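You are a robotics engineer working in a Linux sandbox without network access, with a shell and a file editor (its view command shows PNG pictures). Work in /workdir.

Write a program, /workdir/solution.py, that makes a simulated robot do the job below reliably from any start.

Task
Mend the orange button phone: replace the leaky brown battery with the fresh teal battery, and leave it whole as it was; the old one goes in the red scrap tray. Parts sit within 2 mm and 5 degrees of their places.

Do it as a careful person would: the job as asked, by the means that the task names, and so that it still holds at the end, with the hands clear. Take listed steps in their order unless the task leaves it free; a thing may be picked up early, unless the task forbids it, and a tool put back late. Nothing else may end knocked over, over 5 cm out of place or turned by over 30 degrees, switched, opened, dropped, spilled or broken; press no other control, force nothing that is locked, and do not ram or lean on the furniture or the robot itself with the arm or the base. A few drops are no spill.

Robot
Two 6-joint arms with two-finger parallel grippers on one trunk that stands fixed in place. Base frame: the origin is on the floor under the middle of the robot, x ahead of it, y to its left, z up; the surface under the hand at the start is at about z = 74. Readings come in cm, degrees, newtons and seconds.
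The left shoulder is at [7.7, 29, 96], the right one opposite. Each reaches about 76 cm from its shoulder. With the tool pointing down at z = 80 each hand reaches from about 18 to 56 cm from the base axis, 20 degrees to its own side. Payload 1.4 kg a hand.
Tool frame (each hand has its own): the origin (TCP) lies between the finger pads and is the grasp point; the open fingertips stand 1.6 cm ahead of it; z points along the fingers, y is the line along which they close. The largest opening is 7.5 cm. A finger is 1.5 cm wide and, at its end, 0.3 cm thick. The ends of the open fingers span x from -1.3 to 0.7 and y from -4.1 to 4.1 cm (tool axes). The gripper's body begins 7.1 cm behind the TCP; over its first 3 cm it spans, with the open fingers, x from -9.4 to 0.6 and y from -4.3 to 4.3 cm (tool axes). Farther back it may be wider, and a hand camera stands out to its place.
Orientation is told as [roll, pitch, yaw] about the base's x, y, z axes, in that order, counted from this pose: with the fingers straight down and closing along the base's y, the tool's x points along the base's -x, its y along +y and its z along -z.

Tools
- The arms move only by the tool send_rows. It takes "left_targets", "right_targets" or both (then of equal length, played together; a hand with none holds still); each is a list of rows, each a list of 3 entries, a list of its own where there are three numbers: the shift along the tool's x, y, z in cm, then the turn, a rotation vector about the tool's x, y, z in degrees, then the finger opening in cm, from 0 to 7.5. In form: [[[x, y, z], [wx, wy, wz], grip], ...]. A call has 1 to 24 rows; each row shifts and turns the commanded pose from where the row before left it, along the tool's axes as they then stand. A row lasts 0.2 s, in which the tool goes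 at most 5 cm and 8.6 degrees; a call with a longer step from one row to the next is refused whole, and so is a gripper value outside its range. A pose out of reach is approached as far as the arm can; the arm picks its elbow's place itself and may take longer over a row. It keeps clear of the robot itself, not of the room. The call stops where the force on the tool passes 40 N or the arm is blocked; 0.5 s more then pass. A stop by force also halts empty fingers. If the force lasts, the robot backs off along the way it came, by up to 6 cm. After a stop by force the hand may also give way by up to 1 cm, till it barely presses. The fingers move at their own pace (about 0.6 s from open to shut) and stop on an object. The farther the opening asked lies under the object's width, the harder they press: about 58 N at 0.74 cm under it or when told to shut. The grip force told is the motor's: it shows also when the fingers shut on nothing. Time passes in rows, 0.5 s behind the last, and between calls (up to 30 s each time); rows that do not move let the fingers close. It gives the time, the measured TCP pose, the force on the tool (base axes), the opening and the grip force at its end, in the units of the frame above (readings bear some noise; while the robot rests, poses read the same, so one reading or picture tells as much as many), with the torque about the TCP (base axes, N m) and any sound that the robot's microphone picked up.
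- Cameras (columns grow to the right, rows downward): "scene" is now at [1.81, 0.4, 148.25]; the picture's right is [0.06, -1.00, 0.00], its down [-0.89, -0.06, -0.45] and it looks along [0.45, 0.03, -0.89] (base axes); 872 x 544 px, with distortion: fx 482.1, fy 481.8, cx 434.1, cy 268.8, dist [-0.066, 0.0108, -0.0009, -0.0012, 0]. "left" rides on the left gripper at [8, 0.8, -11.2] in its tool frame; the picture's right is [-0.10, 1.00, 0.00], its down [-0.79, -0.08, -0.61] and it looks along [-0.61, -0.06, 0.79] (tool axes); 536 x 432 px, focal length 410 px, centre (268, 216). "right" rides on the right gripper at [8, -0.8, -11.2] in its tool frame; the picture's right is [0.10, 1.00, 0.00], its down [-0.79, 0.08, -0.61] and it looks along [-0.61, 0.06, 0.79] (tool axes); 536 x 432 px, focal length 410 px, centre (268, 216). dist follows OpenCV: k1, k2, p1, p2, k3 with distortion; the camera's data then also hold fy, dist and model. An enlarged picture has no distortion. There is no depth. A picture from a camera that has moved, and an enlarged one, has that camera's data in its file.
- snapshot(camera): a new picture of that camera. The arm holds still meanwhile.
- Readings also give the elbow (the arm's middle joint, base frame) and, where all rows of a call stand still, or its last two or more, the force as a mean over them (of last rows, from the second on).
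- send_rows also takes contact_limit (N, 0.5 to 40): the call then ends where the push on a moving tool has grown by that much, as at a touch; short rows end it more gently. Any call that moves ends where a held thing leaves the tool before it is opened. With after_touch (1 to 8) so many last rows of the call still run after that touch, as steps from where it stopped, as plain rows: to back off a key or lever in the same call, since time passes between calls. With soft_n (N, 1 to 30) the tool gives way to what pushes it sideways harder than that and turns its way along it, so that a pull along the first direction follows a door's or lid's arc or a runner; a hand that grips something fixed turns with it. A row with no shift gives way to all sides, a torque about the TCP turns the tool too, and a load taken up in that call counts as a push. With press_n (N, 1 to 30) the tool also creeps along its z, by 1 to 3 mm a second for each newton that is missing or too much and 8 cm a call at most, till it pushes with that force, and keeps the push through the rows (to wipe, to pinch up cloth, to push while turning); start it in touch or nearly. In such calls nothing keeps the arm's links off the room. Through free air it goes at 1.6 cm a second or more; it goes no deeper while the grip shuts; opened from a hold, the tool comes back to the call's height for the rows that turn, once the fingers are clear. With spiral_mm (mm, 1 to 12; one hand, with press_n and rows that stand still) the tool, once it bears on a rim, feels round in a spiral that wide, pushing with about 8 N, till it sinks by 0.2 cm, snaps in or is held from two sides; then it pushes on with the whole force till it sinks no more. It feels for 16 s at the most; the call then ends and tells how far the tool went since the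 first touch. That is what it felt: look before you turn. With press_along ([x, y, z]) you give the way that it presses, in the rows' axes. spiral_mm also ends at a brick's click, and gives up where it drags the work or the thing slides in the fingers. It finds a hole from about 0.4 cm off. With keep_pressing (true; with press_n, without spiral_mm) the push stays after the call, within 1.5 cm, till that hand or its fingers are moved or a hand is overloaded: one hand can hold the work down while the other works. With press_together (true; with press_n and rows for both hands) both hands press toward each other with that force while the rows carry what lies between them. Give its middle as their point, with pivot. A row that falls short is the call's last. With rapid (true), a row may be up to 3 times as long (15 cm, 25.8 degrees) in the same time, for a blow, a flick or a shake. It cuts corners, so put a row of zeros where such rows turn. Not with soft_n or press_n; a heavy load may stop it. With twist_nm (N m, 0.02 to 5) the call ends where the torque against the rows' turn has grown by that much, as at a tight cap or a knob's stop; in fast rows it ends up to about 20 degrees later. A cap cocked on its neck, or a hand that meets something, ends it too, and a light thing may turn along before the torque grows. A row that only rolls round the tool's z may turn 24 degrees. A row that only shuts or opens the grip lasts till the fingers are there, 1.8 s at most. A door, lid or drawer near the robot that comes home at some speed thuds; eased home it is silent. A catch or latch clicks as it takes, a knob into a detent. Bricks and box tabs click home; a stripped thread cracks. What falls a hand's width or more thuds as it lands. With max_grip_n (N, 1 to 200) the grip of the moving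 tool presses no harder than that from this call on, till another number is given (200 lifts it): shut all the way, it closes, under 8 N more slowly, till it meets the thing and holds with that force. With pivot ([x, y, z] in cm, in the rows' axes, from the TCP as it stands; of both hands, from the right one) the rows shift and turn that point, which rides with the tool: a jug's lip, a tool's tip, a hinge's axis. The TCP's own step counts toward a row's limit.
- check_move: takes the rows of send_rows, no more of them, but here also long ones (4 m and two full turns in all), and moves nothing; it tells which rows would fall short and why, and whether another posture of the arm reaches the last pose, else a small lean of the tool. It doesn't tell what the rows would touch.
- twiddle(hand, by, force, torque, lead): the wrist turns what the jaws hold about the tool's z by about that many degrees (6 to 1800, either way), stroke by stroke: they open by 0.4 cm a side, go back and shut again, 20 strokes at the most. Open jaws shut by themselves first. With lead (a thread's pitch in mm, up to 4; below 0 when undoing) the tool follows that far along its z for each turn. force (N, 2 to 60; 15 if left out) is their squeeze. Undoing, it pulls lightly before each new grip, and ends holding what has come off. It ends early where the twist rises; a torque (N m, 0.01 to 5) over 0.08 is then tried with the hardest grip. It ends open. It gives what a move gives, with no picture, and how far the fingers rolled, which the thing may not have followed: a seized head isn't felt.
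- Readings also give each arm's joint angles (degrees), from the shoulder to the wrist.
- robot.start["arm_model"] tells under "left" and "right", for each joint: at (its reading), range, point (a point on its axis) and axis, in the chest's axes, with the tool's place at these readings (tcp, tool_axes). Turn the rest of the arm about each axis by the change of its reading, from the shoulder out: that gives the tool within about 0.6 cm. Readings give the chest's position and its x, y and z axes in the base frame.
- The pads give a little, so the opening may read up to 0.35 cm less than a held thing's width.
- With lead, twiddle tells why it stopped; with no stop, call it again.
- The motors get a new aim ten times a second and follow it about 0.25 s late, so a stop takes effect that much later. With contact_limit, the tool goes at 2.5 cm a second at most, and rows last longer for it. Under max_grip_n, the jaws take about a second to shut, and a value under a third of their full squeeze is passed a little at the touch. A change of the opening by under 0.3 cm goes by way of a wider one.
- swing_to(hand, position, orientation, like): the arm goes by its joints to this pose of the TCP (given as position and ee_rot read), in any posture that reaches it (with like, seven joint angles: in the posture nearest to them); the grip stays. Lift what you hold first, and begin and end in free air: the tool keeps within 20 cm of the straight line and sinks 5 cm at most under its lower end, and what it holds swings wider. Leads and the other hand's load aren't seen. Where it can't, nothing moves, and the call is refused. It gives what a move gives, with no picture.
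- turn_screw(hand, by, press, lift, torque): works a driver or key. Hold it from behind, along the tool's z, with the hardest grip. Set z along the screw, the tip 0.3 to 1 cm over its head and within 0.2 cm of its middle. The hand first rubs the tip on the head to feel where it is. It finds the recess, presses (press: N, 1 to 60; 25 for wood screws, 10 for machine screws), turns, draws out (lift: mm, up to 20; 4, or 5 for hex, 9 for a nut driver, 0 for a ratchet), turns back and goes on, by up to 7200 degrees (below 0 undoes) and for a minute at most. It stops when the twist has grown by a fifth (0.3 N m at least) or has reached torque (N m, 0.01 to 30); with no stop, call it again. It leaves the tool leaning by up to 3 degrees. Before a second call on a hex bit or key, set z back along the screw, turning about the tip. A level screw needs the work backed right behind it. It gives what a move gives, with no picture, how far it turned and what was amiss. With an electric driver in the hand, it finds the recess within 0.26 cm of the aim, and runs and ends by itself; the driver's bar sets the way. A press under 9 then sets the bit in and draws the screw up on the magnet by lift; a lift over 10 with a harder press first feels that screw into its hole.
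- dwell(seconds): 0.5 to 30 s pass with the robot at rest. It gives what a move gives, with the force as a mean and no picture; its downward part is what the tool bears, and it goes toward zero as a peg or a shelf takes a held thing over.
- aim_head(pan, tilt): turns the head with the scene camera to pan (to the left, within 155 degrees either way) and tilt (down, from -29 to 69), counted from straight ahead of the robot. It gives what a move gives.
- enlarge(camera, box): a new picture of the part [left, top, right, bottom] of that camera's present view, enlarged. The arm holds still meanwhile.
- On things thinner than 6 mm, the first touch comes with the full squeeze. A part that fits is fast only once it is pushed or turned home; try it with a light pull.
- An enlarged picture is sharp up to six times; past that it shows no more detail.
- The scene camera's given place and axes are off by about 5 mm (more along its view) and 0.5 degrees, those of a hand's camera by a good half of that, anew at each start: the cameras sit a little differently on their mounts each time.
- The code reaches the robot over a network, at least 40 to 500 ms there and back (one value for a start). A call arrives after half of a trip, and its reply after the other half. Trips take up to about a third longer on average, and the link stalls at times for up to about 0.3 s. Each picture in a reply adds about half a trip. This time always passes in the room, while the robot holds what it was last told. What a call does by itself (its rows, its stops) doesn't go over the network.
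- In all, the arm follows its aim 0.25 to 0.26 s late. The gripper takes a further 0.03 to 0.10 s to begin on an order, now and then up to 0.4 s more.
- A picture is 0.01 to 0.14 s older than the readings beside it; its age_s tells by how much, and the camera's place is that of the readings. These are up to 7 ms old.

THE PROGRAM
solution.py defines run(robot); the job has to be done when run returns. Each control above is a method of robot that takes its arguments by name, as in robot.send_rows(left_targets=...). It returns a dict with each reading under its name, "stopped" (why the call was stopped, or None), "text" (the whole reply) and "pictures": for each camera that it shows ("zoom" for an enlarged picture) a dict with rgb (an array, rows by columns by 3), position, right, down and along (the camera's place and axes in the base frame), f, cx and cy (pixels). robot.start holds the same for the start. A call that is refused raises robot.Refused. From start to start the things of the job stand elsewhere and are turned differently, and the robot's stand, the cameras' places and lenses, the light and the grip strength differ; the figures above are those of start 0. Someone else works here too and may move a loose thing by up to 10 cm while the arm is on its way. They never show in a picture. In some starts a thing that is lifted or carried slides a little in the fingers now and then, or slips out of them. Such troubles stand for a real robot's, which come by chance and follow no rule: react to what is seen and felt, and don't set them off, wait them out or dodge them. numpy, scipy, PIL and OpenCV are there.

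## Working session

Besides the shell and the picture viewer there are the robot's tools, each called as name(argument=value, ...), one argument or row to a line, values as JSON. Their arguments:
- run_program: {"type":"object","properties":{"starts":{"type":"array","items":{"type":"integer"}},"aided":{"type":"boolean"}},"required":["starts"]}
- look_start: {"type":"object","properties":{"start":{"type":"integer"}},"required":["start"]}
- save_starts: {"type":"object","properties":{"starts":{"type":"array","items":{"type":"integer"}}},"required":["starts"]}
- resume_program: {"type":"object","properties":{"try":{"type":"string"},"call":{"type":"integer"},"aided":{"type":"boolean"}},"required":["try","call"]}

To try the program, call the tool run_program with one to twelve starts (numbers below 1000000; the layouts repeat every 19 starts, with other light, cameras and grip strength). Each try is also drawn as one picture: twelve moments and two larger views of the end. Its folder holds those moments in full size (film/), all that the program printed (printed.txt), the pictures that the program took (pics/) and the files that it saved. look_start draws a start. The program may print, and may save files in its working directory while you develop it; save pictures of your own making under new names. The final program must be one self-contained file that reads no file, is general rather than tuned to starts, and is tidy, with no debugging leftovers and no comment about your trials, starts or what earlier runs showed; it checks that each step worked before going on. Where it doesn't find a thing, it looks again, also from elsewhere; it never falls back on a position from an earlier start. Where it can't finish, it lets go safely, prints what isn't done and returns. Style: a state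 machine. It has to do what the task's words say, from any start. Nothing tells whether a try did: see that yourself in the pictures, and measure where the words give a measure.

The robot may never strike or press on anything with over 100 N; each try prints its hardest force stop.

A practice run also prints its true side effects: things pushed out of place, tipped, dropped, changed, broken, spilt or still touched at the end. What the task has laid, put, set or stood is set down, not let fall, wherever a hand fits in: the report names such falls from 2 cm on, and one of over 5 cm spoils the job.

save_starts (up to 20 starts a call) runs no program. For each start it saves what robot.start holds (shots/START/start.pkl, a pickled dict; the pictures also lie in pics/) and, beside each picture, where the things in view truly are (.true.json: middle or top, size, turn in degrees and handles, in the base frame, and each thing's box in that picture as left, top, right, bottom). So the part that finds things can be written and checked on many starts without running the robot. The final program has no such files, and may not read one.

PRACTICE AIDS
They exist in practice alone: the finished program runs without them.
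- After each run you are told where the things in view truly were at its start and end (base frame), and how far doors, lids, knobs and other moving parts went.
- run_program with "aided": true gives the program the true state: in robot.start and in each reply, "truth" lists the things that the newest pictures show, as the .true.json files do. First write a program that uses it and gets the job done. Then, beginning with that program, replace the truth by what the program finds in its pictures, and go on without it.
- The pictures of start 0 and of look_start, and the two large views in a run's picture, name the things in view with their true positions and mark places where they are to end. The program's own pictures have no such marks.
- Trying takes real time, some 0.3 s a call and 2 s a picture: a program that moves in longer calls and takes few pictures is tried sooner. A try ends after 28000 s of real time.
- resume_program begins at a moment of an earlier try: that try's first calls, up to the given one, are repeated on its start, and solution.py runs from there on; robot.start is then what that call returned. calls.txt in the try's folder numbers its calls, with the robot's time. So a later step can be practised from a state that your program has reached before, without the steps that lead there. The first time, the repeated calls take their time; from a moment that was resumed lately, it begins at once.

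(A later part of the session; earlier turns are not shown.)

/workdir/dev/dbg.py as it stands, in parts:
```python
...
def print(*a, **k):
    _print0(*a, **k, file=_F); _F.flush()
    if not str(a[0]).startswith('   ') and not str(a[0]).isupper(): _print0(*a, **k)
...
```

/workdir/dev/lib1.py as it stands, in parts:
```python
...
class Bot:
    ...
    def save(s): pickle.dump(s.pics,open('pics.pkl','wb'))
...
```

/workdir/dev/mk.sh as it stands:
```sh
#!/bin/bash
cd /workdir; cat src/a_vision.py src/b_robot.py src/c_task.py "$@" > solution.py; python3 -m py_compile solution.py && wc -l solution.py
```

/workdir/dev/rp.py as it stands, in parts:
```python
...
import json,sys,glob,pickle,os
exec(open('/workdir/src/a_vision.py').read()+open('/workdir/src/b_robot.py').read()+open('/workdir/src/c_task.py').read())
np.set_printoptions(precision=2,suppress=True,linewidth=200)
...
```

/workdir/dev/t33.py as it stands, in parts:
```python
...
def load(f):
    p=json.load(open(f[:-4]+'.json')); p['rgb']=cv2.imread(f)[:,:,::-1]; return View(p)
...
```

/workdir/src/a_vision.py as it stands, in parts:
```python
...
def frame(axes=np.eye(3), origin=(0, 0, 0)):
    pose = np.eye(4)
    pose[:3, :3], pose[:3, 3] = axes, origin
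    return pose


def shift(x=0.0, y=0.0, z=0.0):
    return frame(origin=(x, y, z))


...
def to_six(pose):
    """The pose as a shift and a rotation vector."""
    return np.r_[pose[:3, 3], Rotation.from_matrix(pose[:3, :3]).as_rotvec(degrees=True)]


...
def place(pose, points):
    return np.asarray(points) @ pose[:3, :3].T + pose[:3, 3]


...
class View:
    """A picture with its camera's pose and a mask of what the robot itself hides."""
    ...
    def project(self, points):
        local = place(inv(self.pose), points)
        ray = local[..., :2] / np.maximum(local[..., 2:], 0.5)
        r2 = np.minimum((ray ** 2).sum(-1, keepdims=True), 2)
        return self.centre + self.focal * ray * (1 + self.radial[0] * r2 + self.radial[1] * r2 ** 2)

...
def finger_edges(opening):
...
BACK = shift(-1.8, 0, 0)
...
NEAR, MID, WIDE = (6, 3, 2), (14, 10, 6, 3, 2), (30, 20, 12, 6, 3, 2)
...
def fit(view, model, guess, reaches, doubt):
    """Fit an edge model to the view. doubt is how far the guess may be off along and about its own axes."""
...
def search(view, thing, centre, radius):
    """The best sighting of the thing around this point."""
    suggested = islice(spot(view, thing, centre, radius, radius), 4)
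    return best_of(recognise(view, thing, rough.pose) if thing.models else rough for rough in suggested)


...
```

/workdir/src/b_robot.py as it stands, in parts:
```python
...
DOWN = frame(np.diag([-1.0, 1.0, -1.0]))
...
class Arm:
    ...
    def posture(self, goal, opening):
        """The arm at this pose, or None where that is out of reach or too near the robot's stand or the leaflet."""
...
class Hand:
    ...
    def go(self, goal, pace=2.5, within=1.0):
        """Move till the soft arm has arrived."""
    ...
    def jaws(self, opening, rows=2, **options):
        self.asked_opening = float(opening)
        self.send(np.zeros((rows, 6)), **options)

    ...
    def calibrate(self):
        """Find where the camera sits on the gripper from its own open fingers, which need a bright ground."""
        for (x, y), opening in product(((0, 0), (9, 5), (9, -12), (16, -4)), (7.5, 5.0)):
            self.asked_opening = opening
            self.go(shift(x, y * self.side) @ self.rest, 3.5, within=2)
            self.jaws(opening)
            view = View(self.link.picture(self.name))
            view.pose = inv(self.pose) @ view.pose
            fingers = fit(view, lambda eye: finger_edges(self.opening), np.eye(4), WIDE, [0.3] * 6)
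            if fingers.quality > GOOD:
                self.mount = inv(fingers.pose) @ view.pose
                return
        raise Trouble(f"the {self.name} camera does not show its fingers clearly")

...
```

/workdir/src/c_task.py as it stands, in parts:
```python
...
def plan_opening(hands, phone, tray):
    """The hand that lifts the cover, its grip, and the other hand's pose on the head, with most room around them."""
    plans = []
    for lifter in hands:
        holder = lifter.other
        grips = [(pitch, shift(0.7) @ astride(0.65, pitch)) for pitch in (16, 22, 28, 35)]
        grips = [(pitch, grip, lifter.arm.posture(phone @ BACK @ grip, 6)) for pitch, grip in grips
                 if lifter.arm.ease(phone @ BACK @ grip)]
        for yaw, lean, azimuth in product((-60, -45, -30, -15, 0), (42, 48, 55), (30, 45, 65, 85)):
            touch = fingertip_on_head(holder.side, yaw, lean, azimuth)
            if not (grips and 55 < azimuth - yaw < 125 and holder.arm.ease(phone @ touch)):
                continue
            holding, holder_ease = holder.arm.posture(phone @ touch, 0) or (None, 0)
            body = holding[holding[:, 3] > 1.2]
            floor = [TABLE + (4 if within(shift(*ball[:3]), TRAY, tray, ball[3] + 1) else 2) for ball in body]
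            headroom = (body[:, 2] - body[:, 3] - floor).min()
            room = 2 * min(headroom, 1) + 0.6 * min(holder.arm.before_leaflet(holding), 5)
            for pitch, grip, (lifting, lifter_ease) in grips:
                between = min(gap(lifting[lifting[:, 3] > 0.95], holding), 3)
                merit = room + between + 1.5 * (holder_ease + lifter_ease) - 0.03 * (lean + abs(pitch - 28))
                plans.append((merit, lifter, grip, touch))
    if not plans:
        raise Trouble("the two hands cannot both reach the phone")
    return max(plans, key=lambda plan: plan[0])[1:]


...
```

```bash
cd /workdir; grep -n "trouble\|^[A-Z]" runs/028_start43/log.txt | head -20;  grep -c calibrate runs/0[23]*/log.txt | tr '\n' ' '; cat > dev/t41.py <<'E'
import sys, json, glob, re, numpy as np, cv2
exec(open('src/a_vision.py').read()); exec(open('src/b_robot.py').read())
from PIL import Image
np.set_printoptions(precision=2, suppress=True, linewidth=200)
d=sys.argv[1]; side=sys.argv[2]
log=[l for l in open(d+'/log.txt') if l.startswith('      '+side[0].upper()+' ') and 'jaws<calibrate' in l]
fs=sorted(glob.glob(f'{d}/pics/*_{side}.png'))[1:]
out=[]
for f,l in list(zip(fs,log))[:8]:
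    m=re.search(r'-> (\[.*?\]) (\[.*?\]) F .* w ([\d.]+)',l); p,r,w=eval(m[1]),eval(m[2]),float(m[3])
    pose=frame(Rotation.from_euler('xyz',r,degrees=True).as_matrix(),p)@DOWN
    pic=json.load(open(f[:-4]+'.json')); pic['rgb']=np.array(Image.open(f).convert('RGB'))
    view=View(pic); view.pose=inv(pose)@view.pose
    for doubt in (0.3,0.6,1.5):
        s=fit(view,lambda e:finger_edges(w),np.eye(4),WIDE,[doubt]*6); print(f[-12:],w,doubt,round(s.quality,2),to_six(s.pose), end=' | ')
    print()
    s=fit(view,lambda e:finger_edges(w),np.eye(4),WIDE,[0.3]*6)
    im=cv2.resize(pic['rgb'],None,fx=3,fy=3,interpolation=cv2.INTER_CUBIC)
    for px in view.project(place(s.pose,finger_edges(w)[:,:3])): cv2.circle(im,tuple(np.round((px+.5)*3-.5).astype(int).tolist()),1,(0,255,0),-1)
    out.append(im[380:1100,:])
Image.fromarray(np.vstack(out[:2])).save('v/m.jpg',quality=90)
E
python3 dev/t41.py runs/033_start43 left
```

```text
6:PREPARE
13:  trouble: the left camera does not show its fingers clearly
14:RECOVER
15:PREPARE
20:  trouble: the left camera does not show its fingers clearly
21:RECOVER
22:PREPARE
27:  trouble: the left camera does not show its fingers clearly
28:RECOVER
29:PREPARE
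34:  trouble: the left camera does not show its fingers clearly
35:RECOVER
36:PREPARE
41:  trouble: the left camera does not show its fingers clearly
42:RECOVER
43:PREPARE
47:SURVEY
52:LIFT_COVER
89:  trouble: the cover is not seen properly in the fingers
90:RECOVER
runs/025_start0/log.txt:2 runs/026_start0/log.txt:2 runs/027_start38/log.txt:2 runs/027_start39/log.txt:2 runs/027_start40/log.txt:2 runs/027_start41/log.txt:2 runs/028_start42/log.txt:2 runs/028_start43/log.txt:23 runs/028_start44/log.txt:2 runs/028_start45/log.txt:2 runs/028_start46/log.txt:2 runs/028_start48/log.txt:2 runs/028_start49/log.txt:2 runs/028_start50/log.txt:2 runs/030_start44/log.txt:4 runs/030_start51/log.txt:4 runs/030_start52/log.txt:4 runs/030_start53/log.txt:4 runs/030_start56/log.txt:4 runs/030_start59/log.txt:4 runs/030_start66/log.txt:4 runs/030_start68/log.txt:4 runs/031_start51/log.txt:4 runs/031_start53/log.txt:4 runs/031_start54/log.txt:4 runs/031_start55/log.txt:4 runs/031_start57/log.txt:4 runs/031_start58/log.txt:4 runs/031_start60/log.txt:4 runs/031_start61/log.txt:4 runs/031_start62/log.txt:4 runs/031_start64/log.txt:4 runs/032_start43/log.txt:118 runs/032_start60/log.txt:4 runs/033_start43/log.txt:126 runs/033_start51/log.txt:4 runs/033_start53/log.txt:4 runs/033_start54/log.txt:4 runs/033_start60/log.txt:4 runs/033_start64/log.txt:4 007_left.png 7.51 0.3 0.46 [ 0.62 -0.07  0.4   0.05  0.11 -0.02] | 007_left.png 7.51 0.6 0.95 [ 1.11  0.25 -0.43  0.15  0.06  0.04] | 007_left.png 7.51 1.5 0.95 [ 1.11  0.26 -0.43  0.22  0.07  0.13] | 
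010_left.png 5.0 0.3 0.18 [ 0.12  0.02 -0.07  0.   -0.    0.02] | 010_left.png 5.0 0.6 0.98 [ 1.11  0.24 -0.46  0.07 -0.1  -0.12] | 010_left.png 5.0 1.5 0.98 [ 1.11  0.24 -0.47  0.04 -0.13 -0.19] | 
014_left.png 7.5 0.3 0.37 [ 0.63 -0.09  0.29  0.03  0.07 -0.02] | 014_left.png 7.5 0.6 0.95 [ 1.11  0.25 -0.45  0.14 -0.   -0.02] | 014_left.png 7.5 1.5 0.95 [ 1.11  0.25 -0.46  0.16 -0.01  0.01] | 
017_left.png 5.0 0.3 0.37 [ 0.48 -0.08  0.38 -0.05 -0.02  0.02] | 017_left.png 5.0 0.6 1.0 [ 1.1   0.26 -0.47  0.06 -0.09 -0.11] | 017_left.png 5.0 1.5 1.0 [ 1.1   0.26 -0.48  0.03 -0.1  -0.17] | 
020_left.png 7.51 0.3 0.48 [ 0.61 -0.06  0.4   0.06  0.14 -0.02] | 020_left.png 7.51 0.6 1.0 [ 1.11  0.25 -0.46  0.14  0.02 -0.13] | 020_left.png 7.51 1.5 1.0 [ 1.11  0.25 -0.47  0.14  0.04 -0.14] | 
024_left.png 5.0 0.3 0.41 [ 0.5  -0.14  0.34 -0.06 -0.03  0.04] | 024_left.png 5.0 0.6 0.92 [ 1.13  0.24 -0.44  0.13  0.05 -0.02] | 024_left.png 5.0 1.5 0.92 [ 1.14  0.24 -0.45  0.13  0.03 -0.05] | 
027_left.png 7.46 0.3 0.45 [ 0.65 -0.08  0.35  0.05  0.1  -0.04] | 027_left.png 7.46 0.6 0.95 [ 1.15  0.24 -0.52  0.12  0.01 -0.03] | 027_left.png 7.46 1.5 0.94 [ 1.15  0.24 -0.53  0.15  0.02  0.01] | 
031_left.png 5.01 0.3 0.37 [ 0.51 -0.1   0.3  -0.04 -0.01  0.03] | 031_left.png 5.01 0.6 0.98 [ 1.09  0.25 -0.44  0.06 -0.01 -0.09] | 031_left.png 5.01 1.5 0.98 [ 1.1   0.25 -0.45  0.04 -0.02 -0.15] | 
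```

View /workdir/v/m.jpg

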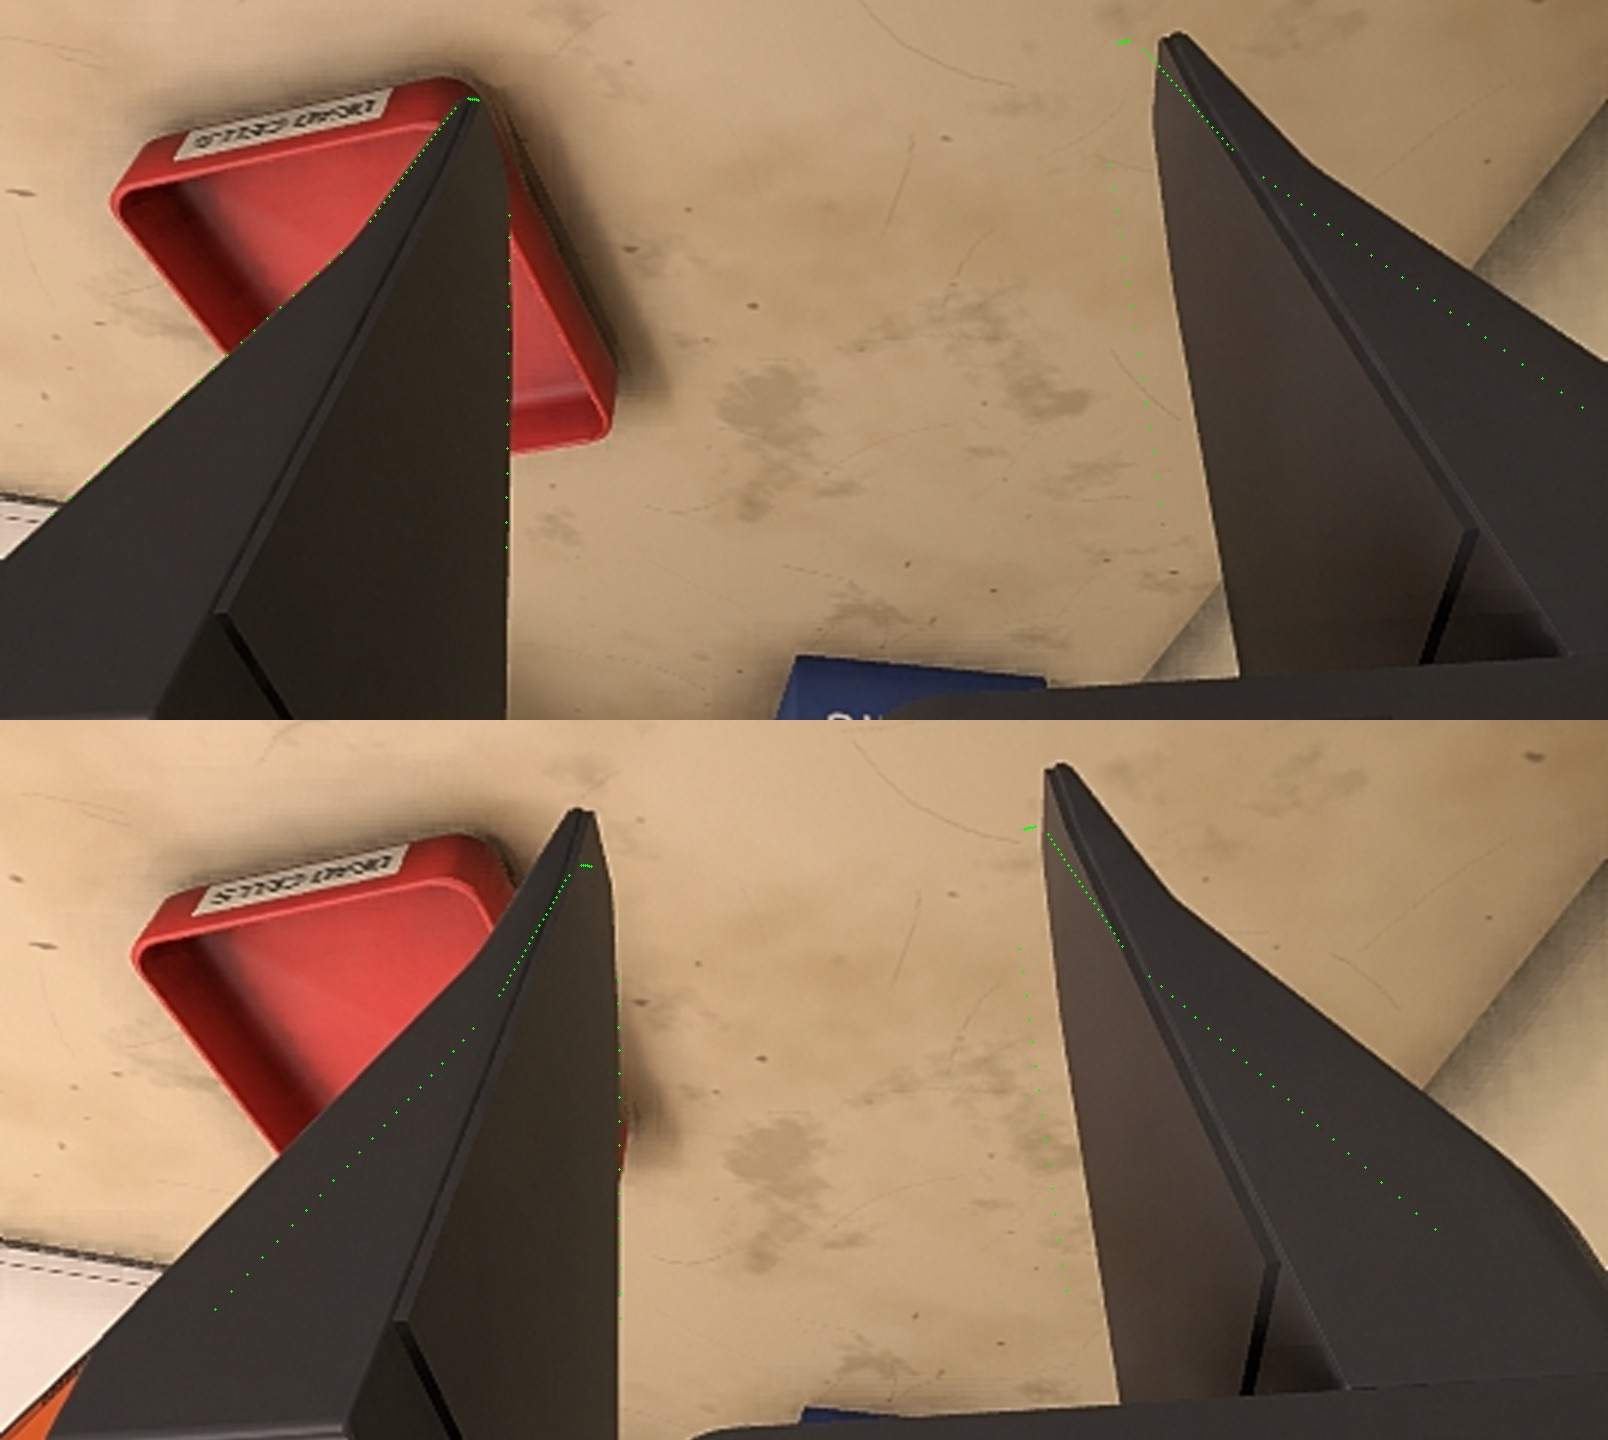

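```bash
cd /workdir; cat > dev/t42.py <<'E'
import sys, json, glob, re, numpy as np, cv2
exec(open('src/a_vision.py').read()); exec(open('src/b_robot.py').read())
from PIL import Image
np.set_printoptions(precision=2, suppress=True, linewidth=200)
rng=np.random.default_rng(0); A=[]; bad=0; n=0
for d in sorted(glob.glob('runs/02[78]_*')+glob.glob('runs/03[013]_*')):
  for side in ('left','right'):
    log=[l for l in open(d+'/log.txt') if l.startswith('      '+side[0].upper()+' ') and 'jaws<calibrate' in l]
    fs=sorted(glob.glob(f'{d}/pics/*_{side}.png'))[1:]
    for f,l in list(zip(fs,log))[:1]:
        m=re.search(r'-> (\[.*?\]) (\[.*?\]) F .* w ([\d.]+)',l); p,r,w=eval(m[1]),eval(m[2]),float(m[3])
        pose=frame(Rotation.from_euler('xyz',r,degrees=True).as_matrix(),p)@DOWN
        pic=json.load(open(f[:-4]+'.json')); pic['rgb']=np.array(Image.open(f).convert('RGB'))
        view=View(pic); view.pose=inv(pose)@view.pose
        a=fit(view,lambda e:finger_edges(w),np.eye(4),WIDE,[0.3]*6)
        D=(1,1,1,.3,.3,.3)
        b=fit(view,lambda e:finger_edges(w),np.eye(4),WIDE,D); A.append(to_six(b.pose))
        if abs(to_six(a.pose)-to_six(b.pose))[:3].max()>0.02 or b.quality<0.9: print(d,side,round(a.quality,2),to_six(a.pose),round(b.quality,2),to_six(b.pose))
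        for k in range(4):
            v=rng.normal(size=3); v*=1.4/norm(v); g=shift(*(to_six(b.pose)[:3]+v))
            c=fit(view,lambda e:finger_edges(w),g,(50,)+WIDE,D); n+=1
            if abs(to_six(c.pose)-to_six(b.pose))[:3].max()>0.05: bad+=1; print('  kicked',d,side,v,round(c.quality,2))
print(np.mean(A,0),np.std(A,0),bad,n)
E
python3 dev/t42.py
```

```text
runs/027_start38 right 0.98 [ 0.8   0.17 -0.58 -0.06  0.05  0.01] 1.0 [ 0.8   0.17 -0.61 -0.06  0.07  0.03]
runs/028_start42 left 0.96 [ 0.24 -0.41 -0.53 -0.06 -0.2   0.09] 0.98 [ 0.25 -0.42 -0.56 -0.06 -0.21  0.05]
runs/028_start43 left 0.52 [ 0.6  -0.08  0.45  0.06  0.14 -0.01] 0.98 [ 1.11  0.24 -0.44  0.09  0.04 -0.03]
runs/028_start48 left 0.98 [-0.42  0.07  0.71  0.02 -0.04 -0.04] 0.98 [-0.44  0.07  0.75  0.03 -0.04 -0.02]
runs/028_start49 left 0.98 [ 0.45  0.17 -0.61  0.22 -0.12 -0.13] 0.99 [ 0.45  0.17 -0.63  0.22 -0.11 -0.14]
runs/030_start52 right 0.99 [ 0.32  0.2  -0.42 -0.14 -0.08  0.08] 0.99 [ 0.32  0.2  -0.44 -0.13 -0.1   0.12]
runs/030_start68 right 1.0 [-0.53 -0.01  0.45  0.06 -0.06  0.03] 1.0 [-0.54 -0.01  0.47  0.06 -0.08  0.03]
runs/033_start43 left 0.46 [ 0.62 -0.07  0.4   0.05  0.11 -0.02] 0.95 [ 1.11  0.25 -0.43  0.1   0.04 -0.02]
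[ 0.14  0.01 -0.06  0.02 -0.06 -0.01] [0.29 0.19 0.29 0.13 0.1  0.09] 0 288
```

```bash
cd /workdir; python3 - <<'E'
import sys; sys.path.insert(0,'dev'); from ed import Ed
with Ed('src/b_robot.py') as e:
    e.rep('''        for (x, y), opening in product(((0, 0), (9, 5), (9, -12), (16, -4)), (7.5, 5.0)):
            self.asked_opening = opening
            self.go(shift(x, y * self.side) @ self.rest, 3.5, within=2)
            self.jaws(opening)
''','''        for x, y, opening in ((0, 0, 7.5), (9, 5, 5.0), (9, -12, 7.5), (16, -4, 5.0)):
            self.asked_opening = opening
            self.go(shift(x, y * self.side) @ self.rest, 3.5, within=2)
            self.jaws(opening)
''')
    e.rep("np.eye(4), WIDE, [0.3] * 6)","np.eye(4), (50, *WIDE), (1, 1, 1, 0.3, 0.3, 0.3))")
with Ed('src/c_task.py') as e:
    e.rep('''        grips = [(pitch, grip, lifter.arm.posture(phone @ BACK @ grip, 6)) for pitch, grip in grips
''','''        grips = [(pitch, grip, lifter.arm.posture(phone @ BACK @ grip, 5)) for pitch, grip in grips
''')
    e.rep("holder.arm.posture(phone @ touch, 0) or (None, 0)","holder.arm.posture(phone @ touch, 0)")
E
grep -n "def posture" -A14 src/b_robot.py | head -20
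```

```text
100:    def posture(self, goal, opening):
101-        """The arm at this pose, or None where that is out of reach or too near the robot's stand or the leaflet."""
102-        joints = self.solve(goal)
103-        if joints is None:
104-            return None
105-        balls = self.balls(joints, opening)
106-        x, _, z, radius = balls.T
107-        to_stand = np.hypot(np.maximum(x - STAND_FRONT, 0), z - z.clip(STAND_LOW, STAND_HIGH)) - radius
108-        if to_stand.min() < 0.7 or self.before_leaflet(balls) < 2:
109-            return None
110-        return Posture(balls, np.interp(joints[2], (30, 65, 130, 170), (0, 1, 1, 0.3)))
111-
112-    def ease(self, goal):
113-        """How well the arm works at this pose and above it, clear of the parked one: from 0 (not at all) to 1."""
114-        if abs(heading(goal @ DOWN)) > 100:
```

```bash
cd /workdir; dev/mk.sh dev/dbg.py
```

```text
1319 solution.py
```

run_program(
  starts=[43,100,101,102,103,104,105,106,107,108,109,110],
  aided=true,
)

```text
start 43: the program ran to its end; ended at 226 s after 194 calls; force stops 0; side effects: none; picture: runs/034_start43/film.png
truly, at the start (base frame, cm): orange button phone middle [42.8, -4.7, 75.3], turned -71.0 degrees; fresh teal battery middle [47.5, -12.9, 75.6], turned -59.0 degrees; orange battery cover middle [41.1, -5.3, 75.7], turned -71.0 degrees; scrap top [48.6, 25.4, 74.4], turned -63.0 degrees; red scrap tray middle [48.6, 25.4, 75.5], turned -63.0 degrees; blue repair pad middle [41.7, -9.1, 74.6], turned -59.0 degrees
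truly, at the end (base frame, cm): orange button phone middle [42.1, -4.3, 75.3], turned -69.0 degrees; orange battery cover middle [40.5, -5.0, 75.7], turned -69.0 degrees; leaky brown battery middle [49.6, 27.3, 74.7], turned -91.0 degrees; scrap top [48.6, 25.4, 74.4], turned -63.0 degrees; red scrap tray middle [48.6, 25.4, 75.5], turned -63.0 degrees; blue repair pad middle [41.8, -9.1, 74.6], turned -59.0 degrees
  trouble: the left hand does not see the old battery
The phone has its fresh battery and is closed; the old battery is in the scrap tray.
pictures 82

start 100: the program ran to its end; ended at 250 s after 204 calls; force stops 0; side effects: none; picture: runs/034_start100/film.png
truly, at the start (base frame, cm): orange button phone middle [42.8, -4.7, 75.3], turned -71.0 degrees; fresh teal battery middle [47.5, -12.9, 75.6], turned -59.0 degrees; orange battery cover middle [41.1, -5.3, 75.7], turned -71.0 degrees; scrap top [48.6, 25.4, 74.4], turned -63.0 degrees; blue repair pad middle [41.7, -9.1, 74.6], turned -59.0 degrees; red scrap tray middle [48.6, 25.4, 75.5], turned -63.0 degrees; battery leaflet middle [74.7, 4.0, 87.3], turned -92.0 degrees
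truly, at the end (base frame, cm): orange button phone middle [41.3, -4.1, 75.3], turned -72.0 degrees; orange battery cover middle [39.5, -4.7, 75.7], turned -72.0 degrees; leaky brown battery middle [49.5, 25.2, 74.7], turned -91.0 degrees; scrap top [48.6, 25.4, 74.4], turned -63.0 degrees; red scrap tray middle [48.6, 25.4, 75.5], turned -63.0 degrees; blue repair pad middle [41.8, -9.1, 74.6], turned -59.0 degrees
The phone has its fresh battery and is closed; the old battery is in the scrap tray.
pictures 82

start 101: the program ran to its end; ended at 242 s after 207 calls; force stops 0; side effects: none; picture: runs/034_start101/film.png
truly, at the start (base frame, cm): orange button phone middle [41.1, -11.3, 75.3], turned -71.0 degrees; fresh teal battery middle [49.3, -21.3, 75.6], turned -81.0 degrees; orange battery cover middle [39.4, -11.9, 75.7], turned -71.0 degrees; scrap top [33.2, 10.1, 74.4], turned -92.0 degrees; red scrap tray middle [33.2, 10.1, 75.5], turned -92.0 degrees; blue repair pad middle [45.4, -15.6, 74.6], turned -81.0 degrees
truly, at the end (base frame, cm): orange button phone middle [40.4, -10.3, 75.3], turned -72.0 degrees; fresh teal battery middle [39.0, -10.9, 75.6], turned -72.0 degrees; orange battery cover middle [38.7, -10.9, 75.7], turned -72.0 degrees; leaky brown battery middle [34.2, 10.1, 74.7], turned -139.0 degrees; scrap top [33.2, 10.1, 74.4], turned -92.0 degrees; red scrap tray middle [33.2, 10.1, 75.5], turned -92.0 degrees; blue repair pad middle [45.4, -15.6, 74.6], turned -81.0 degrees
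The phone has its fresh battery and is closed; the old battery is in the scrap tray.
pictures 79

start 102: the program ran to its end; ended at 279 s after 203 calls; force stops 0; side effects: none; picture: runs/034_start102/film.png
truly, at the start (base frame, cm): orange button phone middle [50.0, -6.2, 75.3], turned -100.0 degrees; fresh teal battery middle [45.8, -14.0, 75.6], turned -113.0 degrees; orange battery cover middle [48.2, -5.9, 75.7], turned -100.0 degrees; scrap top [58.2, 16.9, 74.4], turned -97.0 degrees; blue repair pad middle [45.5, -7.1, 74.6], turned -113.0 degrees; red scrap tray middle [58.2, 16.9, 75.5], turned -97.0 degrees
truly, at the end (base frame, cm): orange button phone middle [49.4, -5.7, 75.3], turned -100.0 degrees; orange battery cover middle [47.6, -5.4, 75.7], turned -100.0 degrees; leaky brown battery middle [58.4, 16.1, 74.7], turned -93.0 degrees; scrap top [58.2, 16.9, 74.4], turned -97.0 degrees; blue repair pad middle [45.5, -7.1, 74.6], turned -113.0 degrees; red scrap tray middle [58.2, 16.9, 75.5], turned -97.0 degrees
The phone has its fresh battery and is closed; the old battery is in the scrap tray.
pictures 83

start 103: the program ran to its end; ended at 245 s after 203 calls; force stops 0; side effects: none; picture: runs/034_start103/film.png
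truly, at the start (base frame, cm): orange button phone middle [31.0, -16.6, 75.3], turned -128.0 degrees; fresh teal battery middle [29.8, -29.6, 75.6], turned -125.0 degrees; orange battery cover middle [29.6, -15.5, 75.7], turned -128.0 degrees; scrap top [26.4, 6.1, 74.4], turned -55.0 degrees; red scrap tray middle [26.4, 6.1, 75.5], turned -55.0 degrees; blue repair pad middle [30.8, -22.8, 74.6], turned -125.0 degrees; battery leaflet middle [65.6, -15.9, 87.3], turned -85.0 degrees
truly, at the end (base frame, cm): orange button phone middle [30.4, -17.7, 75.3], turned -127.0 degrees; orange battery cover middle [29.0, -16.6, 75.7], turned -127.0 degrees; leaky brown battery middle [26.3, 6.4, 74.7], turned -93.0 degrees; scrap top [26.4, 6.1, 74.4], turned -55.0 degrees; blue repair pad middle [30.8, -22.8, 74.6], turned -125.0 degrees; red scrap tray middle [26.4, 6.1, 75.5], turned -55.0 degrees
The phone has its fresh battery and is closed; the old battery is in the scrap tray.
pictures 88

start 104: the program ran to its end; ended at 433 s after 272 calls; force stops 0; side effects: none; picture: runs/034_start104/film.png
truly, at the start (base frame, cm): orange button phone middle [38.0, -1.7, 75.3], turned -85.0 degrees; fresh teal battery middle [45.1, -8.6, 75.6], turned -75.0 degrees; orange battery cover middle [36.2, -1.9, 75.7], turned -85.0 degrees; scrap top [25.4, 19.5, 74.4], turned -71.0 degrees; red scrap tray middle [25.4, 19.5, 75.5], turned -71.0 degrees; blue repair pad middle [40.6, -3.4, 74.6], turned -75.0 degrees; battery leaflet middle [68.6, -6.1, 87.3], turned -84.0 degrees
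truly, at the end (base frame, cm): orange button phone middle [38.0, -2.7, 75.3], turned -87.0 degrees; fresh teal battery middle [36.5, -2.8, 75.6], turned -87.0 degrees; orange battery cover middle [36.2, -2.7, 75.7], turned -87.0 degrees; leaky brown battery middle [26.3, 20.5, 74.7], turned -84.0 degrees; scrap top [25.4, 19.5, 74.4], turned -71.0 degrees; red scrap tray middle [25.4, 19.5, 75.5], turned -71.0 degrees; blue repair pad middle [40.6, -3.4, 74.6], turned -75.0 degrees
  trouble: the cover has moved
The phone has its fresh battery and is closed; the old battery is in the scrap tray.
pictures 115

start 105: the program ran to its end; ended at 309 s after 219 calls; force stops 0; side effects: none; picture: runs/034_start105/film.png
truly, at the start (base frame, cm): orange button phone middle [39.6, -19.3, 75.3], turned -81.0 degrees; fresh teal battery middle [49.0, -25.5, 75.6], turned -75.0 degrees; orange battery cover middle [37.8, -19.6, 75.7], turned -81.0 degrees; scrap top [38.9, 5.0, 74.4], turned -103.0 degrees; red scrap tray middle [38.9, 5.0, 75.5], turned -103.0 degrees; blue repair pad middle [44.5, -20.3, 74.6], turned -75.0 degrees
truly, at the end (base frame, cm): orange button phone middle [39.5, -20.5, 75.3], turned -83.0 degrees; fresh teal battery middle [38.0, -20.6, 75.6], turned -82.0 degrees; orange battery cover middle [27.9, -8.2, 74.4], turned -51.0 degrees; leaky brown battery middle [39.7, 5.2, 74.7], turned -89.0 degrees; scrap top [38.9, 5.0, 74.4], turned -103.0 degrees; blue repair pad middle [44.5, -20.3, 74.6], turned -75.0 degrees; red scrap tray middle [38.9, 5.0, 75.5], turned -103.0 degrees
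  trouble: the cover has moved
  trouble: no hand can take the cover to its place
  trouble: no hand can take the cover to its place
  trouble: no hand can take the cover to its place
  trouble: no hand can take the cover to its place
  trouble: no hand can take the cover to its place
  trouble: no hand can take the cover to its place
Not done: the cover is not in its place
pictures 99

start 106: the program ran to its end; ended at 339 s after 253 calls; force stops 0; side effects: none; picture: runs/034_start106/film.png
truly, at the start (base frame, cm): orange button phone middle [42.0, -8.7, 75.3], turned -114.0 degrees; fresh teal battery middle [41.6, -16.2, 75.6], turned -105.0 degrees; orange battery cover middle [40.4, -8.0, 75.7], turned -114.0 degrees; scrap top [40.6, 16.3, 74.4], turned -84.0 degrees; red scrap tray middle [40.6, 16.3, 75.5], turned -84.0 degrees; blue repair pad middle [40.3, -9.5, 74.6], turned -105.0 degrees; battery leaflet middle [66.7, -10.3, 87.3], turned -92.0 degrees
truly, at the end (base frame, cm): orange button phone middle [42.2, -7.3, 75.3], turned -114.0 degrees; orange battery cover middle [40.5, -6.6, 75.7], turned -114.0 degrees; leaky brown battery middle [42.0, 17.3, 74.7], turned -88.0 degrees; scrap top [40.6, 16.3, 74.4], turned -84.0 degrees; red scrap tray middle [40.6, 16.3, 75.5], turned -84.0 degrees; blue repair pad middle [40.3, -9.4, 74.6], turned -105.0 degrees
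  trouble: the old battery left the fingers
The phone has its fresh battery and is closed; the old battery is in the scrap tray.
pictures 105

start 107: the program ran to its end; ended at 347 s after 277 calls; force stops 0; side effects: none; picture: runs/034_start107/film.png
truly, at the start (base frame, cm): orange button phone middle [32.2, -8.9, 75.3], turned -65.0 degrees; fresh teal battery middle [36.8, -15.3, 75.6], turned -53.0 degrees; orange battery cover middle [30.5, -9.6, 75.7], turned -65.0 degrees; scrap top [32.8, 11.9, 74.4], turned -97.0 degrees; red scrap tray middle [32.8, 11.9, 75.5], turned -97.0 degrees; blue repair pad middle [30.6, -12.2, 74.6], turned -53.0 degrees; battery leaflet middle [58.5, -16.9, 87.3], turned -93.0 degrees
truly, at the end (base frame, cm): orange button phone middle [32.3, -9.3, 75.3], turned -62.0 degrees; orange battery cover middle [30.7, -10.1, 75.7], turned -62.0 degrees; leaky brown battery middle [33.4, 12.3, 74.7], turned -89.0 degrees; scrap top [32.8, 11.9, 74.4], turned -97.0 degrees; blue repair pad middle [30.6, -12.2, 74.6], turned -53.0 degrees; red scrap tray middle [32.8, 11.9, 75.5], turned -97.0 degrees; battery leaflet middle [58.5, -16.9, 87.3], turned -93.0 degrees
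  trouble: the fresh battery does not lie in its bay
The phone has its fresh battery and is closed; the old battery is in the scrap tray.
pictures 124

start 108: the program ran to its end; ended at 263 s after 205 calls; force stops 0; side effects: none; picture: runs/034_start108/film.png
truly, at the start (base frame, cm): orange button phone middle [43.5, 9.7, 75.3], turned -76.0 degrees; fresh teal battery middle [45.6, -1.4, 75.6], turned -87.0 degrees; orange battery cover middle [41.7, 9.2, 75.7], turned -76.0 degrees; scrap top [23.7, 26.4, 74.4], turned -87.0 degrees; red scrap tray middle [23.7, 26.4, 75.5], turned -87.0 degrees; blue repair pad middle [42.3, 4.6, 74.6], turned -87.0 degrees; battery leaflet middle [67.4, -11.3, 87.3], turned -90.0 degrees
truly, at the end (base frame, cm): orange button phone middle [42.9, 9.0, 75.3], turned -74.0 degrees; orange battery cover middle [41.2, 8.5, 75.7], turned -74.0 degrees; leaky brown battery middle [26.3, 26.2, 74.7], turned -88.0 degrees; scrap top [23.7, 26.4, 74.4], turned -87.0 degrees; red scrap tray middle [23.7, 26.4, 75.5], turned -87.0 degrees; blue repair pad middle [42.3, 4.6, 74.6], turned -87.0 degrees
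The phone has its fresh battery and is closed; the old battery is in the scrap tray.
pictures 84

start 109: the program ran to its end; ended at 312 s after 219 calls; force stops 0; side effects: none; picture: runs/034_start109/film.png
truly, at the start (base frame, cm): orange button phone middle [34.5, -15.7, 75.3], turned -84.0 degrees; fresh teal battery middle [39.6, -26.2, 75.6], turned -98.0 degrees; orange battery cover middle [32.8, -15.9, 75.7], turned -84.0 degrees; scrap top [35.6, 10.2, 74.4], turned -84.0 degrees; red scrap tray middle [35.6, 10.2, 75.5], turned -84.0 degrees; blue repair pad middle [37.5, -19.6, 74.6], turned -98.0 degrees; battery leaflet middle [62.9, -25.4, 87.3], turned -88.0 degrees
truly, at the end (base frame, cm): orange button phone middle [34.0, -14.4, 75.3], turned -85.0 degrees; fresh teal battery middle [32.5, -14.5, 75.6], turned -85.0 degrees; orange battery cover middle [32.2, -14.5, 75.7], turned -85.0 degrees; leaky brown battery middle [37.0, 10.0, 74.7], turned -86.0 degrees; scrap top [35.6, 10.2, 74.4], turned -84.0 degrees; blue repair pad middle [37.5, -19.7, 74.6], turned -98.0 degrees; red scrap tray middle [35.6, 10.2, 75.5], turned -84.0 degrees; battery leaflet middle [62.9, -25.4, 87.3], turned -88.0 degrees
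The phone has its fresh battery and is closed; the old battery is in the scrap tray.
pictures 96

start 110: the program ran to its end; ended at 237 s after 203 calls; force stops 0; side effects: none; picture: runs/034_start110/film.png
truly, at the start (base frame, cm): orange button phone middle [40.7, -4.9, 75.3], turned -104.0 degrees; fresh teal battery middle [39.6, -15.9, 75.6], turned -103.0 degrees; orange battery cover middle [39.0, -4.5, 75.7], turned -104.0 degrees; scrap top [28.8, 18.3, 74.4], turned -67.0 degrees; red scrap tray middle [28.8, 18.3, 75.5], turned -67.0 degrees; blue repair pad middle [38.1, -9.1, 74.6], turned -103.0 degrees; battery leaflet middle [65.6, -21.7, 87.3], turned -88.0 degrees
truly, at the end (base frame, cm): orange button phone middle [40.6, -3.7, 75.3], turned -108.0 degrees; orange battery cover middle [38.9, -3.1, 75.7], turned -108.0 degrees; leaky brown battery middle [30.0, 18.5, 74.7], turned -90.0 degrees; scrap top [28.8, 18.3, 74.4], turned -67.0 degrees; red scrap tray middle [28.8, 18.3, 75.5], turned -67.0 degrees; blue repair pad middle [38.1, -9.1, 74.6], turned -103.0 degrees; battery leaflet middle [65.6, -21.7, 87.3], turned -88.0 degrees
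The phone has its fresh battery and is closed; the old battery is in the scrap tray.
pictures 87
```

```bash
cd /workdir; python3 dev/sum.py 034; cat dev/ctx.sh; dev/ctx.sh 034_start105 "cover has moved" 25 12 | cut -c1-200
```

```text
034_start43 L5: LIFT5(pop) aside take4 SCRAP[!the left hand does not see the old battery] REC take3 FRESH6 take4 COVER4 FAST1(snap) I | F14 ph0.8
034_start100 L5: LIFT4(pop) aside take3 SCRAP take3 FRESH5 take3 COVER4 FAST4(snap) I | F13 ph1.6
034_start101 L6: LIFT3(pop) aside take2 SCRAP take2 FRESH4 take2 COVER3 FAST4(snap) I | F12 ph1.2
034_start102 L7: LIFT6(pop) aside take2 SCRAP take3 FRESH4 take2 COVER5 FAST3(snap) I | F12 ph0.8
034_start103 L8: LIFT4(pop) aside take4 SCRAP take2 FRESH5 take3 COVER4 FAST2(snap) I | F14 ph1.3
034_start104 L9: LIFT5(pop) aside take2 SCRAP take5 FRESH5 take1[!the cover has moved] REC take2 aside take3 COVER4 FAST3(snap) I | F13 ph1.0
034_start105 L10: LIFT5(pop) aside take4 SCRAP take2 FRESH4 take1[!the cover has moved] REC take[!no hand can take the cover to its place] REC take[!no hand can take the cover to its place] REC take[!no hand can take the cover to its place] REC take[!no hand can take the cover to its place] REC take[!no hand can take the cover to its place] REC take[!no hand can take the cover to its place] GIVEUP | F14 ph1.2
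034_start106 L11: LIFT7(pop) aside take2 SCRAP[!the old battery left the fingers] REC take4 SCRAP take3 FRESH4 take2 COVER5 FAST4(snap) I | F13 ph1.4
034_start107 L12: LIFT5(pop) aside take4 SCRAP take3 FRESH4 take[!the fresh battery does not lie in its bay] REC take2 FRESH3 take2 COVER4 FAST4(snap) I | F14 ph0.4
034_start108 L13: LIFT3(pop) aside take2 SCRAP take2 FRESH4 take2 COVER5 FAST4(snap) I | F12 ph0.9
034_start109 L14: LIFT7(pop) aside take3 SCRAP take4 FRESH4 take6 COVER4 FAST1(snap) I | F13 ph1.4
034_start110 L15: LIFT6(pop) aside take2 SCRAP take2 FRESH5 take2 COVER5 FAST1(snap) I | F13 ph1.2
#!/bin/bash
# run pattern before after [nth]
grep -v has_moved /workdir/runs/$1/log.txt | sed -E 's/by \[[^]]*\] //; s/  +/ /g' | cut -c1-170 > /tmp/l
n=$(grep -n -E "$2" /tmp/l | sed -n "${5:-1}p" | cut -d: -f1); sed -n "$((n-$3)),$((n+$4))p" /tmp/l
 R t198 move<go<rise n3 -> [38.1, -19.4, 82.52] [1.2, -11.6, 4.5] F [-0.7, -0.2, -0.7] w 5.8 
 R t200 move<go<park n8 -> [23.77, -34.0, 97.0] [-0.2, -0.1, -20.0] F [1.2, -0.2, 0.6] w 5.8 
 #54 spot scrap tray [(0.8, array([ 39.5 , 5.25, -10. ]))]
 #55 spot closed phone [(0.64, array([30. , -6.25, 40. ]))]
 #56 recognise closed phone q0.49 [ 30.49 -7.28 73.48 1.54 13.32 -138.5 ] find<locate<survey
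 #55 spot open phone [(0.73, array([ 39.5, -20. , 5. ]))]
 #57 recognise open phone q0.99 [ 40.04 -20.26 75.25 0.47 -0.07 7.74] find<locate<survey
 #57 share orange 0.87
TAKE_PART
 #58 spot cover [(0.97, array([31. , -5.75, 40. ]))]
 #59 recognise cover q0.94 [32.42 -6.14 72.33 6.74 -1.25 40.44] find<locate<take_part
 #59 share orange 0.98
 R t215 move<go<hover n10 -> [37.96, -20.37, 82.29] [0.5, 0.5, 7.5] F [-2.1, -0.2, 0.1] w 7.32 
 #60 follow open phone q0.98 [ 39.41 -20.36 76.01 0.38 1.58 6.17] seek<hover<take_part
 #61 follow open phone q0.99 [ 39.41 -20.36 76.01 0.38 1.59 6.17] track<check_battery<take_part
 #61 follow fresh battery q1.00 [ 37.95 -20.47 75.72 0.33 1.32 6.18] check_battery<take_part<step
 ERR [-0.02 0.04 -0.1 -0.07 -0.26 0.01] check_battery<take_part<step
 R t218 move<go<hover n7 -> [31.83, -5.74, 81.37] [-0.5, -0.8, 40.7] F [-1.1, -1.0, 0.7] w 7.32 
 #62 follow cover q0.98 [31.1 -5.98 74.85 0.37 1.61 37.4 ] seek<hover<take_part
 R t221 move<nudge<align n9 -> [31.26, -5.96, 76.89] [0.5, 1.9, 37.5] F [-0.2, 0.2, 0.2] w 5.85 
 TRUE orange battery cover [27.9, -8.2, 74.4] 39.0 0 [74.0, 74.7]
 #63 follow cover q0.31 [30.47 -5.87 74.87 0.37 1.58 37.44] track<align<straddle
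 #63 follow cover q0.38 [29.84 -6.35 74.89 0.2 1.17 37.41] seek<track<align
 #63 spot cover [(0.62, array([27.85, -7.98, 40. ]))]
 #63 recognise cover q1.00 [27.77 -7.94 74.94 0.51 1.13 37.39] best_of<search<seek
 trouble: the cover has moved
RECOVER
 R t223 jaws<recover<step n3 -> [31.25, -5.98, 76.88] [0.7, 1.9, 37.4] F [-0.1, -0.1, -0.1] w 6.32 
SURVEY
 R t225 move<go<rise n7 -> [31.27, -6.02, 82.35] [0.6, 2.0, 37.4] F [-1.2, -0.6, -0.5] w 6.32 
 R t228 move<go<park n10 -> [23.92, -33.97, 96.73] [0.1, -0.1, -20.5] F [-0.5, -0.3, -1.6] w 6.32 
 #64 spot scrap tray [(0.8, array([ 39.5 , 5.25, -10. ]))]
 #65 spot closed phone [(0.64, array([28. , -7.25, 40. ]))]
 #66 recognise closed phone q0.49 [ 29.89 -6.88 74.22 -1.88 14.15 -139.25] find<locate<survey
 #65 spot open phone [(0.72, array([ 39.25, -19.75, 10. ])), (0.51, array([ 25.75, 7. , 165. ])), (0.46, array([22.75, -8.5 , 0. ]))]
 #67 recognise open phone q0.99 [ 40.06 -20.27 75.22 0.49 -0.07 7.73] find<locate<survey
 #67 share orange 0.87
TAKE_PART
```

View /workdir/runs/034_start105/film.png

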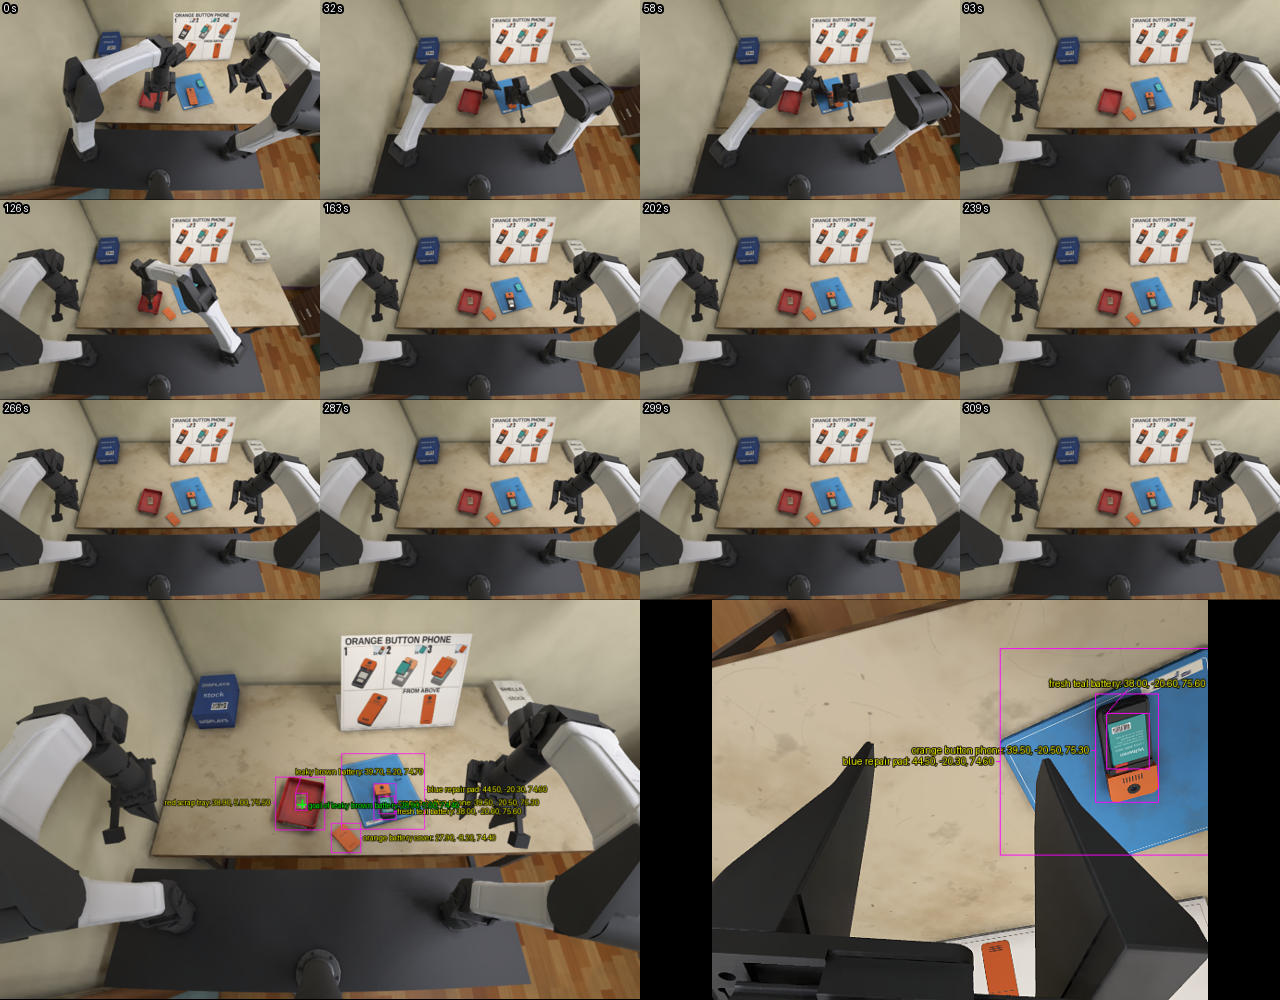

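```bash
cd /workdir; dev/ctx.sh 034_start105 "no hand can" 6 2; sed -n 1,30p dev/t24.py; ls runs/034_start105; cat dev/t35.py | head -20
```

```text
 #67 recognise open phone q0.99 [ 40.06 -20.27 75.22 0.49 -0.07 7.73] find<locate<survey
 #67 share orange 0.87
TAKE_PART
 #68 spot cover [(0.96, array([28. , -7.75, 40. ]))]
 #69 recognise cover q0.87 [ 28.93 -8.22 72.71 0.51 9.6 -139.44] find<locate<take_part
 #69 share orange 0.99
 trouble: no hand can take the cover to its place
RECOVER
SURVEY
exec(open('/workdir/dev/rp.py').read())
import time
fs=sorted(glob.glob('runs/02[34]_start*/survey.pkl'),key=lambda f:int(f.split('start')[1].split('/')[0]))
class R: pass
for f in fs:
    t0=time.time()
    d=pickle.load(open(f,'rb')); v=View(d['view'][0]); v.hidden=d['view'][1]
    r=R(); r.start=d['start']; J=Repair(r); J.phone=d['closed phone']; J.tray=d['scrap tray']; J.overview=v
    for h in J.hands: h.arm.leaflet=find_leaflet(v)
    lifter,grip,touch=plan_opening(J.hands,J.phone,J.tray)
    rest=J.resting_place(lifter,COVER,grip)
    o=[int(f.split('start')[1].split('/')[0])%19,lifter.name[0],to_six(rest)[[0,1,5]].round(),'%.2f'%lifter.arm.ease(rest@grip),'d%.0f'%apart(rest,J.phone),'tray',J.tray[:2,3].round()]
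    for part,pose in ((OLD,J.phone@BAY),(FRESH,d['fresh battery']),(COVER,rest)):
        h,g,nxt=J.choose_grip(part,pose,False); e,goal=easiest_goal(h,g,J.goals_for(part))
        o+=['|',h.name[0],round(to_six(g@DOWN)[4]),'%.2f %.2f'%(h.arm.ease(pose@g),e),round(heading(goal)),nxt.name[:4]]
    print(*o,'%.0fs'%(time.time()-t0))
calls.txt
film
film.png
log.pkl
log.txt
pics
printed.txt
solution.py
exec(open('/workdir/dev/rp.py').read())
fs=sorted(glob.glob('runs/02[34]_start*/survey.pkl'),key=lambda f:int(f.split('start')[1].split('/')[0]))
class R: pass
for f in fs:
    d=pickle.load(open(f,'rb')); v=View(d['view'][0]); v.hidden=d['view'][1]; s=int(f.split('start')[1].split('/')[0])%19

    r=R(); r.start=d['start']; J=Repair(r); phone=d['closed phone']; tray=d['scrap tray']
    for h in J.hands: h.arm.leaflet=find_leaflet(v)
    plans=[]
    for lifter in J.hands:
        holder=lifter.other
        grips=[(p,shift(0.7)@astride(0.65,p)) for p in (16,22,28,35)]
        grips=[(p,g,lifter.arm.posture(phone@BACK@g,6)) for p,g in grips if lifter.arm.ease(phone@BACK@g)]
        for yaw,lean,az in product((-60,-45,-30,-15,0),(42,48,55),(30,45,65,85)) if grips else ():
            if not 55<az-yaw<125: continue
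            t=fingertip_on_head(holder.side,yaw,lean,az); ho=holder.arm.posture(phone@t,0)
            if ho is None or not holder.arm.ease(phone@t): continue
            body=ho.balls[ho.balls[:,3]>1.2]
            floor=[TABLE+(4 if within(shift(*b[:3]),TRAY,tray,b[3]+1) else 2) for b in body]
            head=(body[:,2]-body[:,3]-floor).min(); bl=holder.arm.before_leaflet(ho.balls)
```

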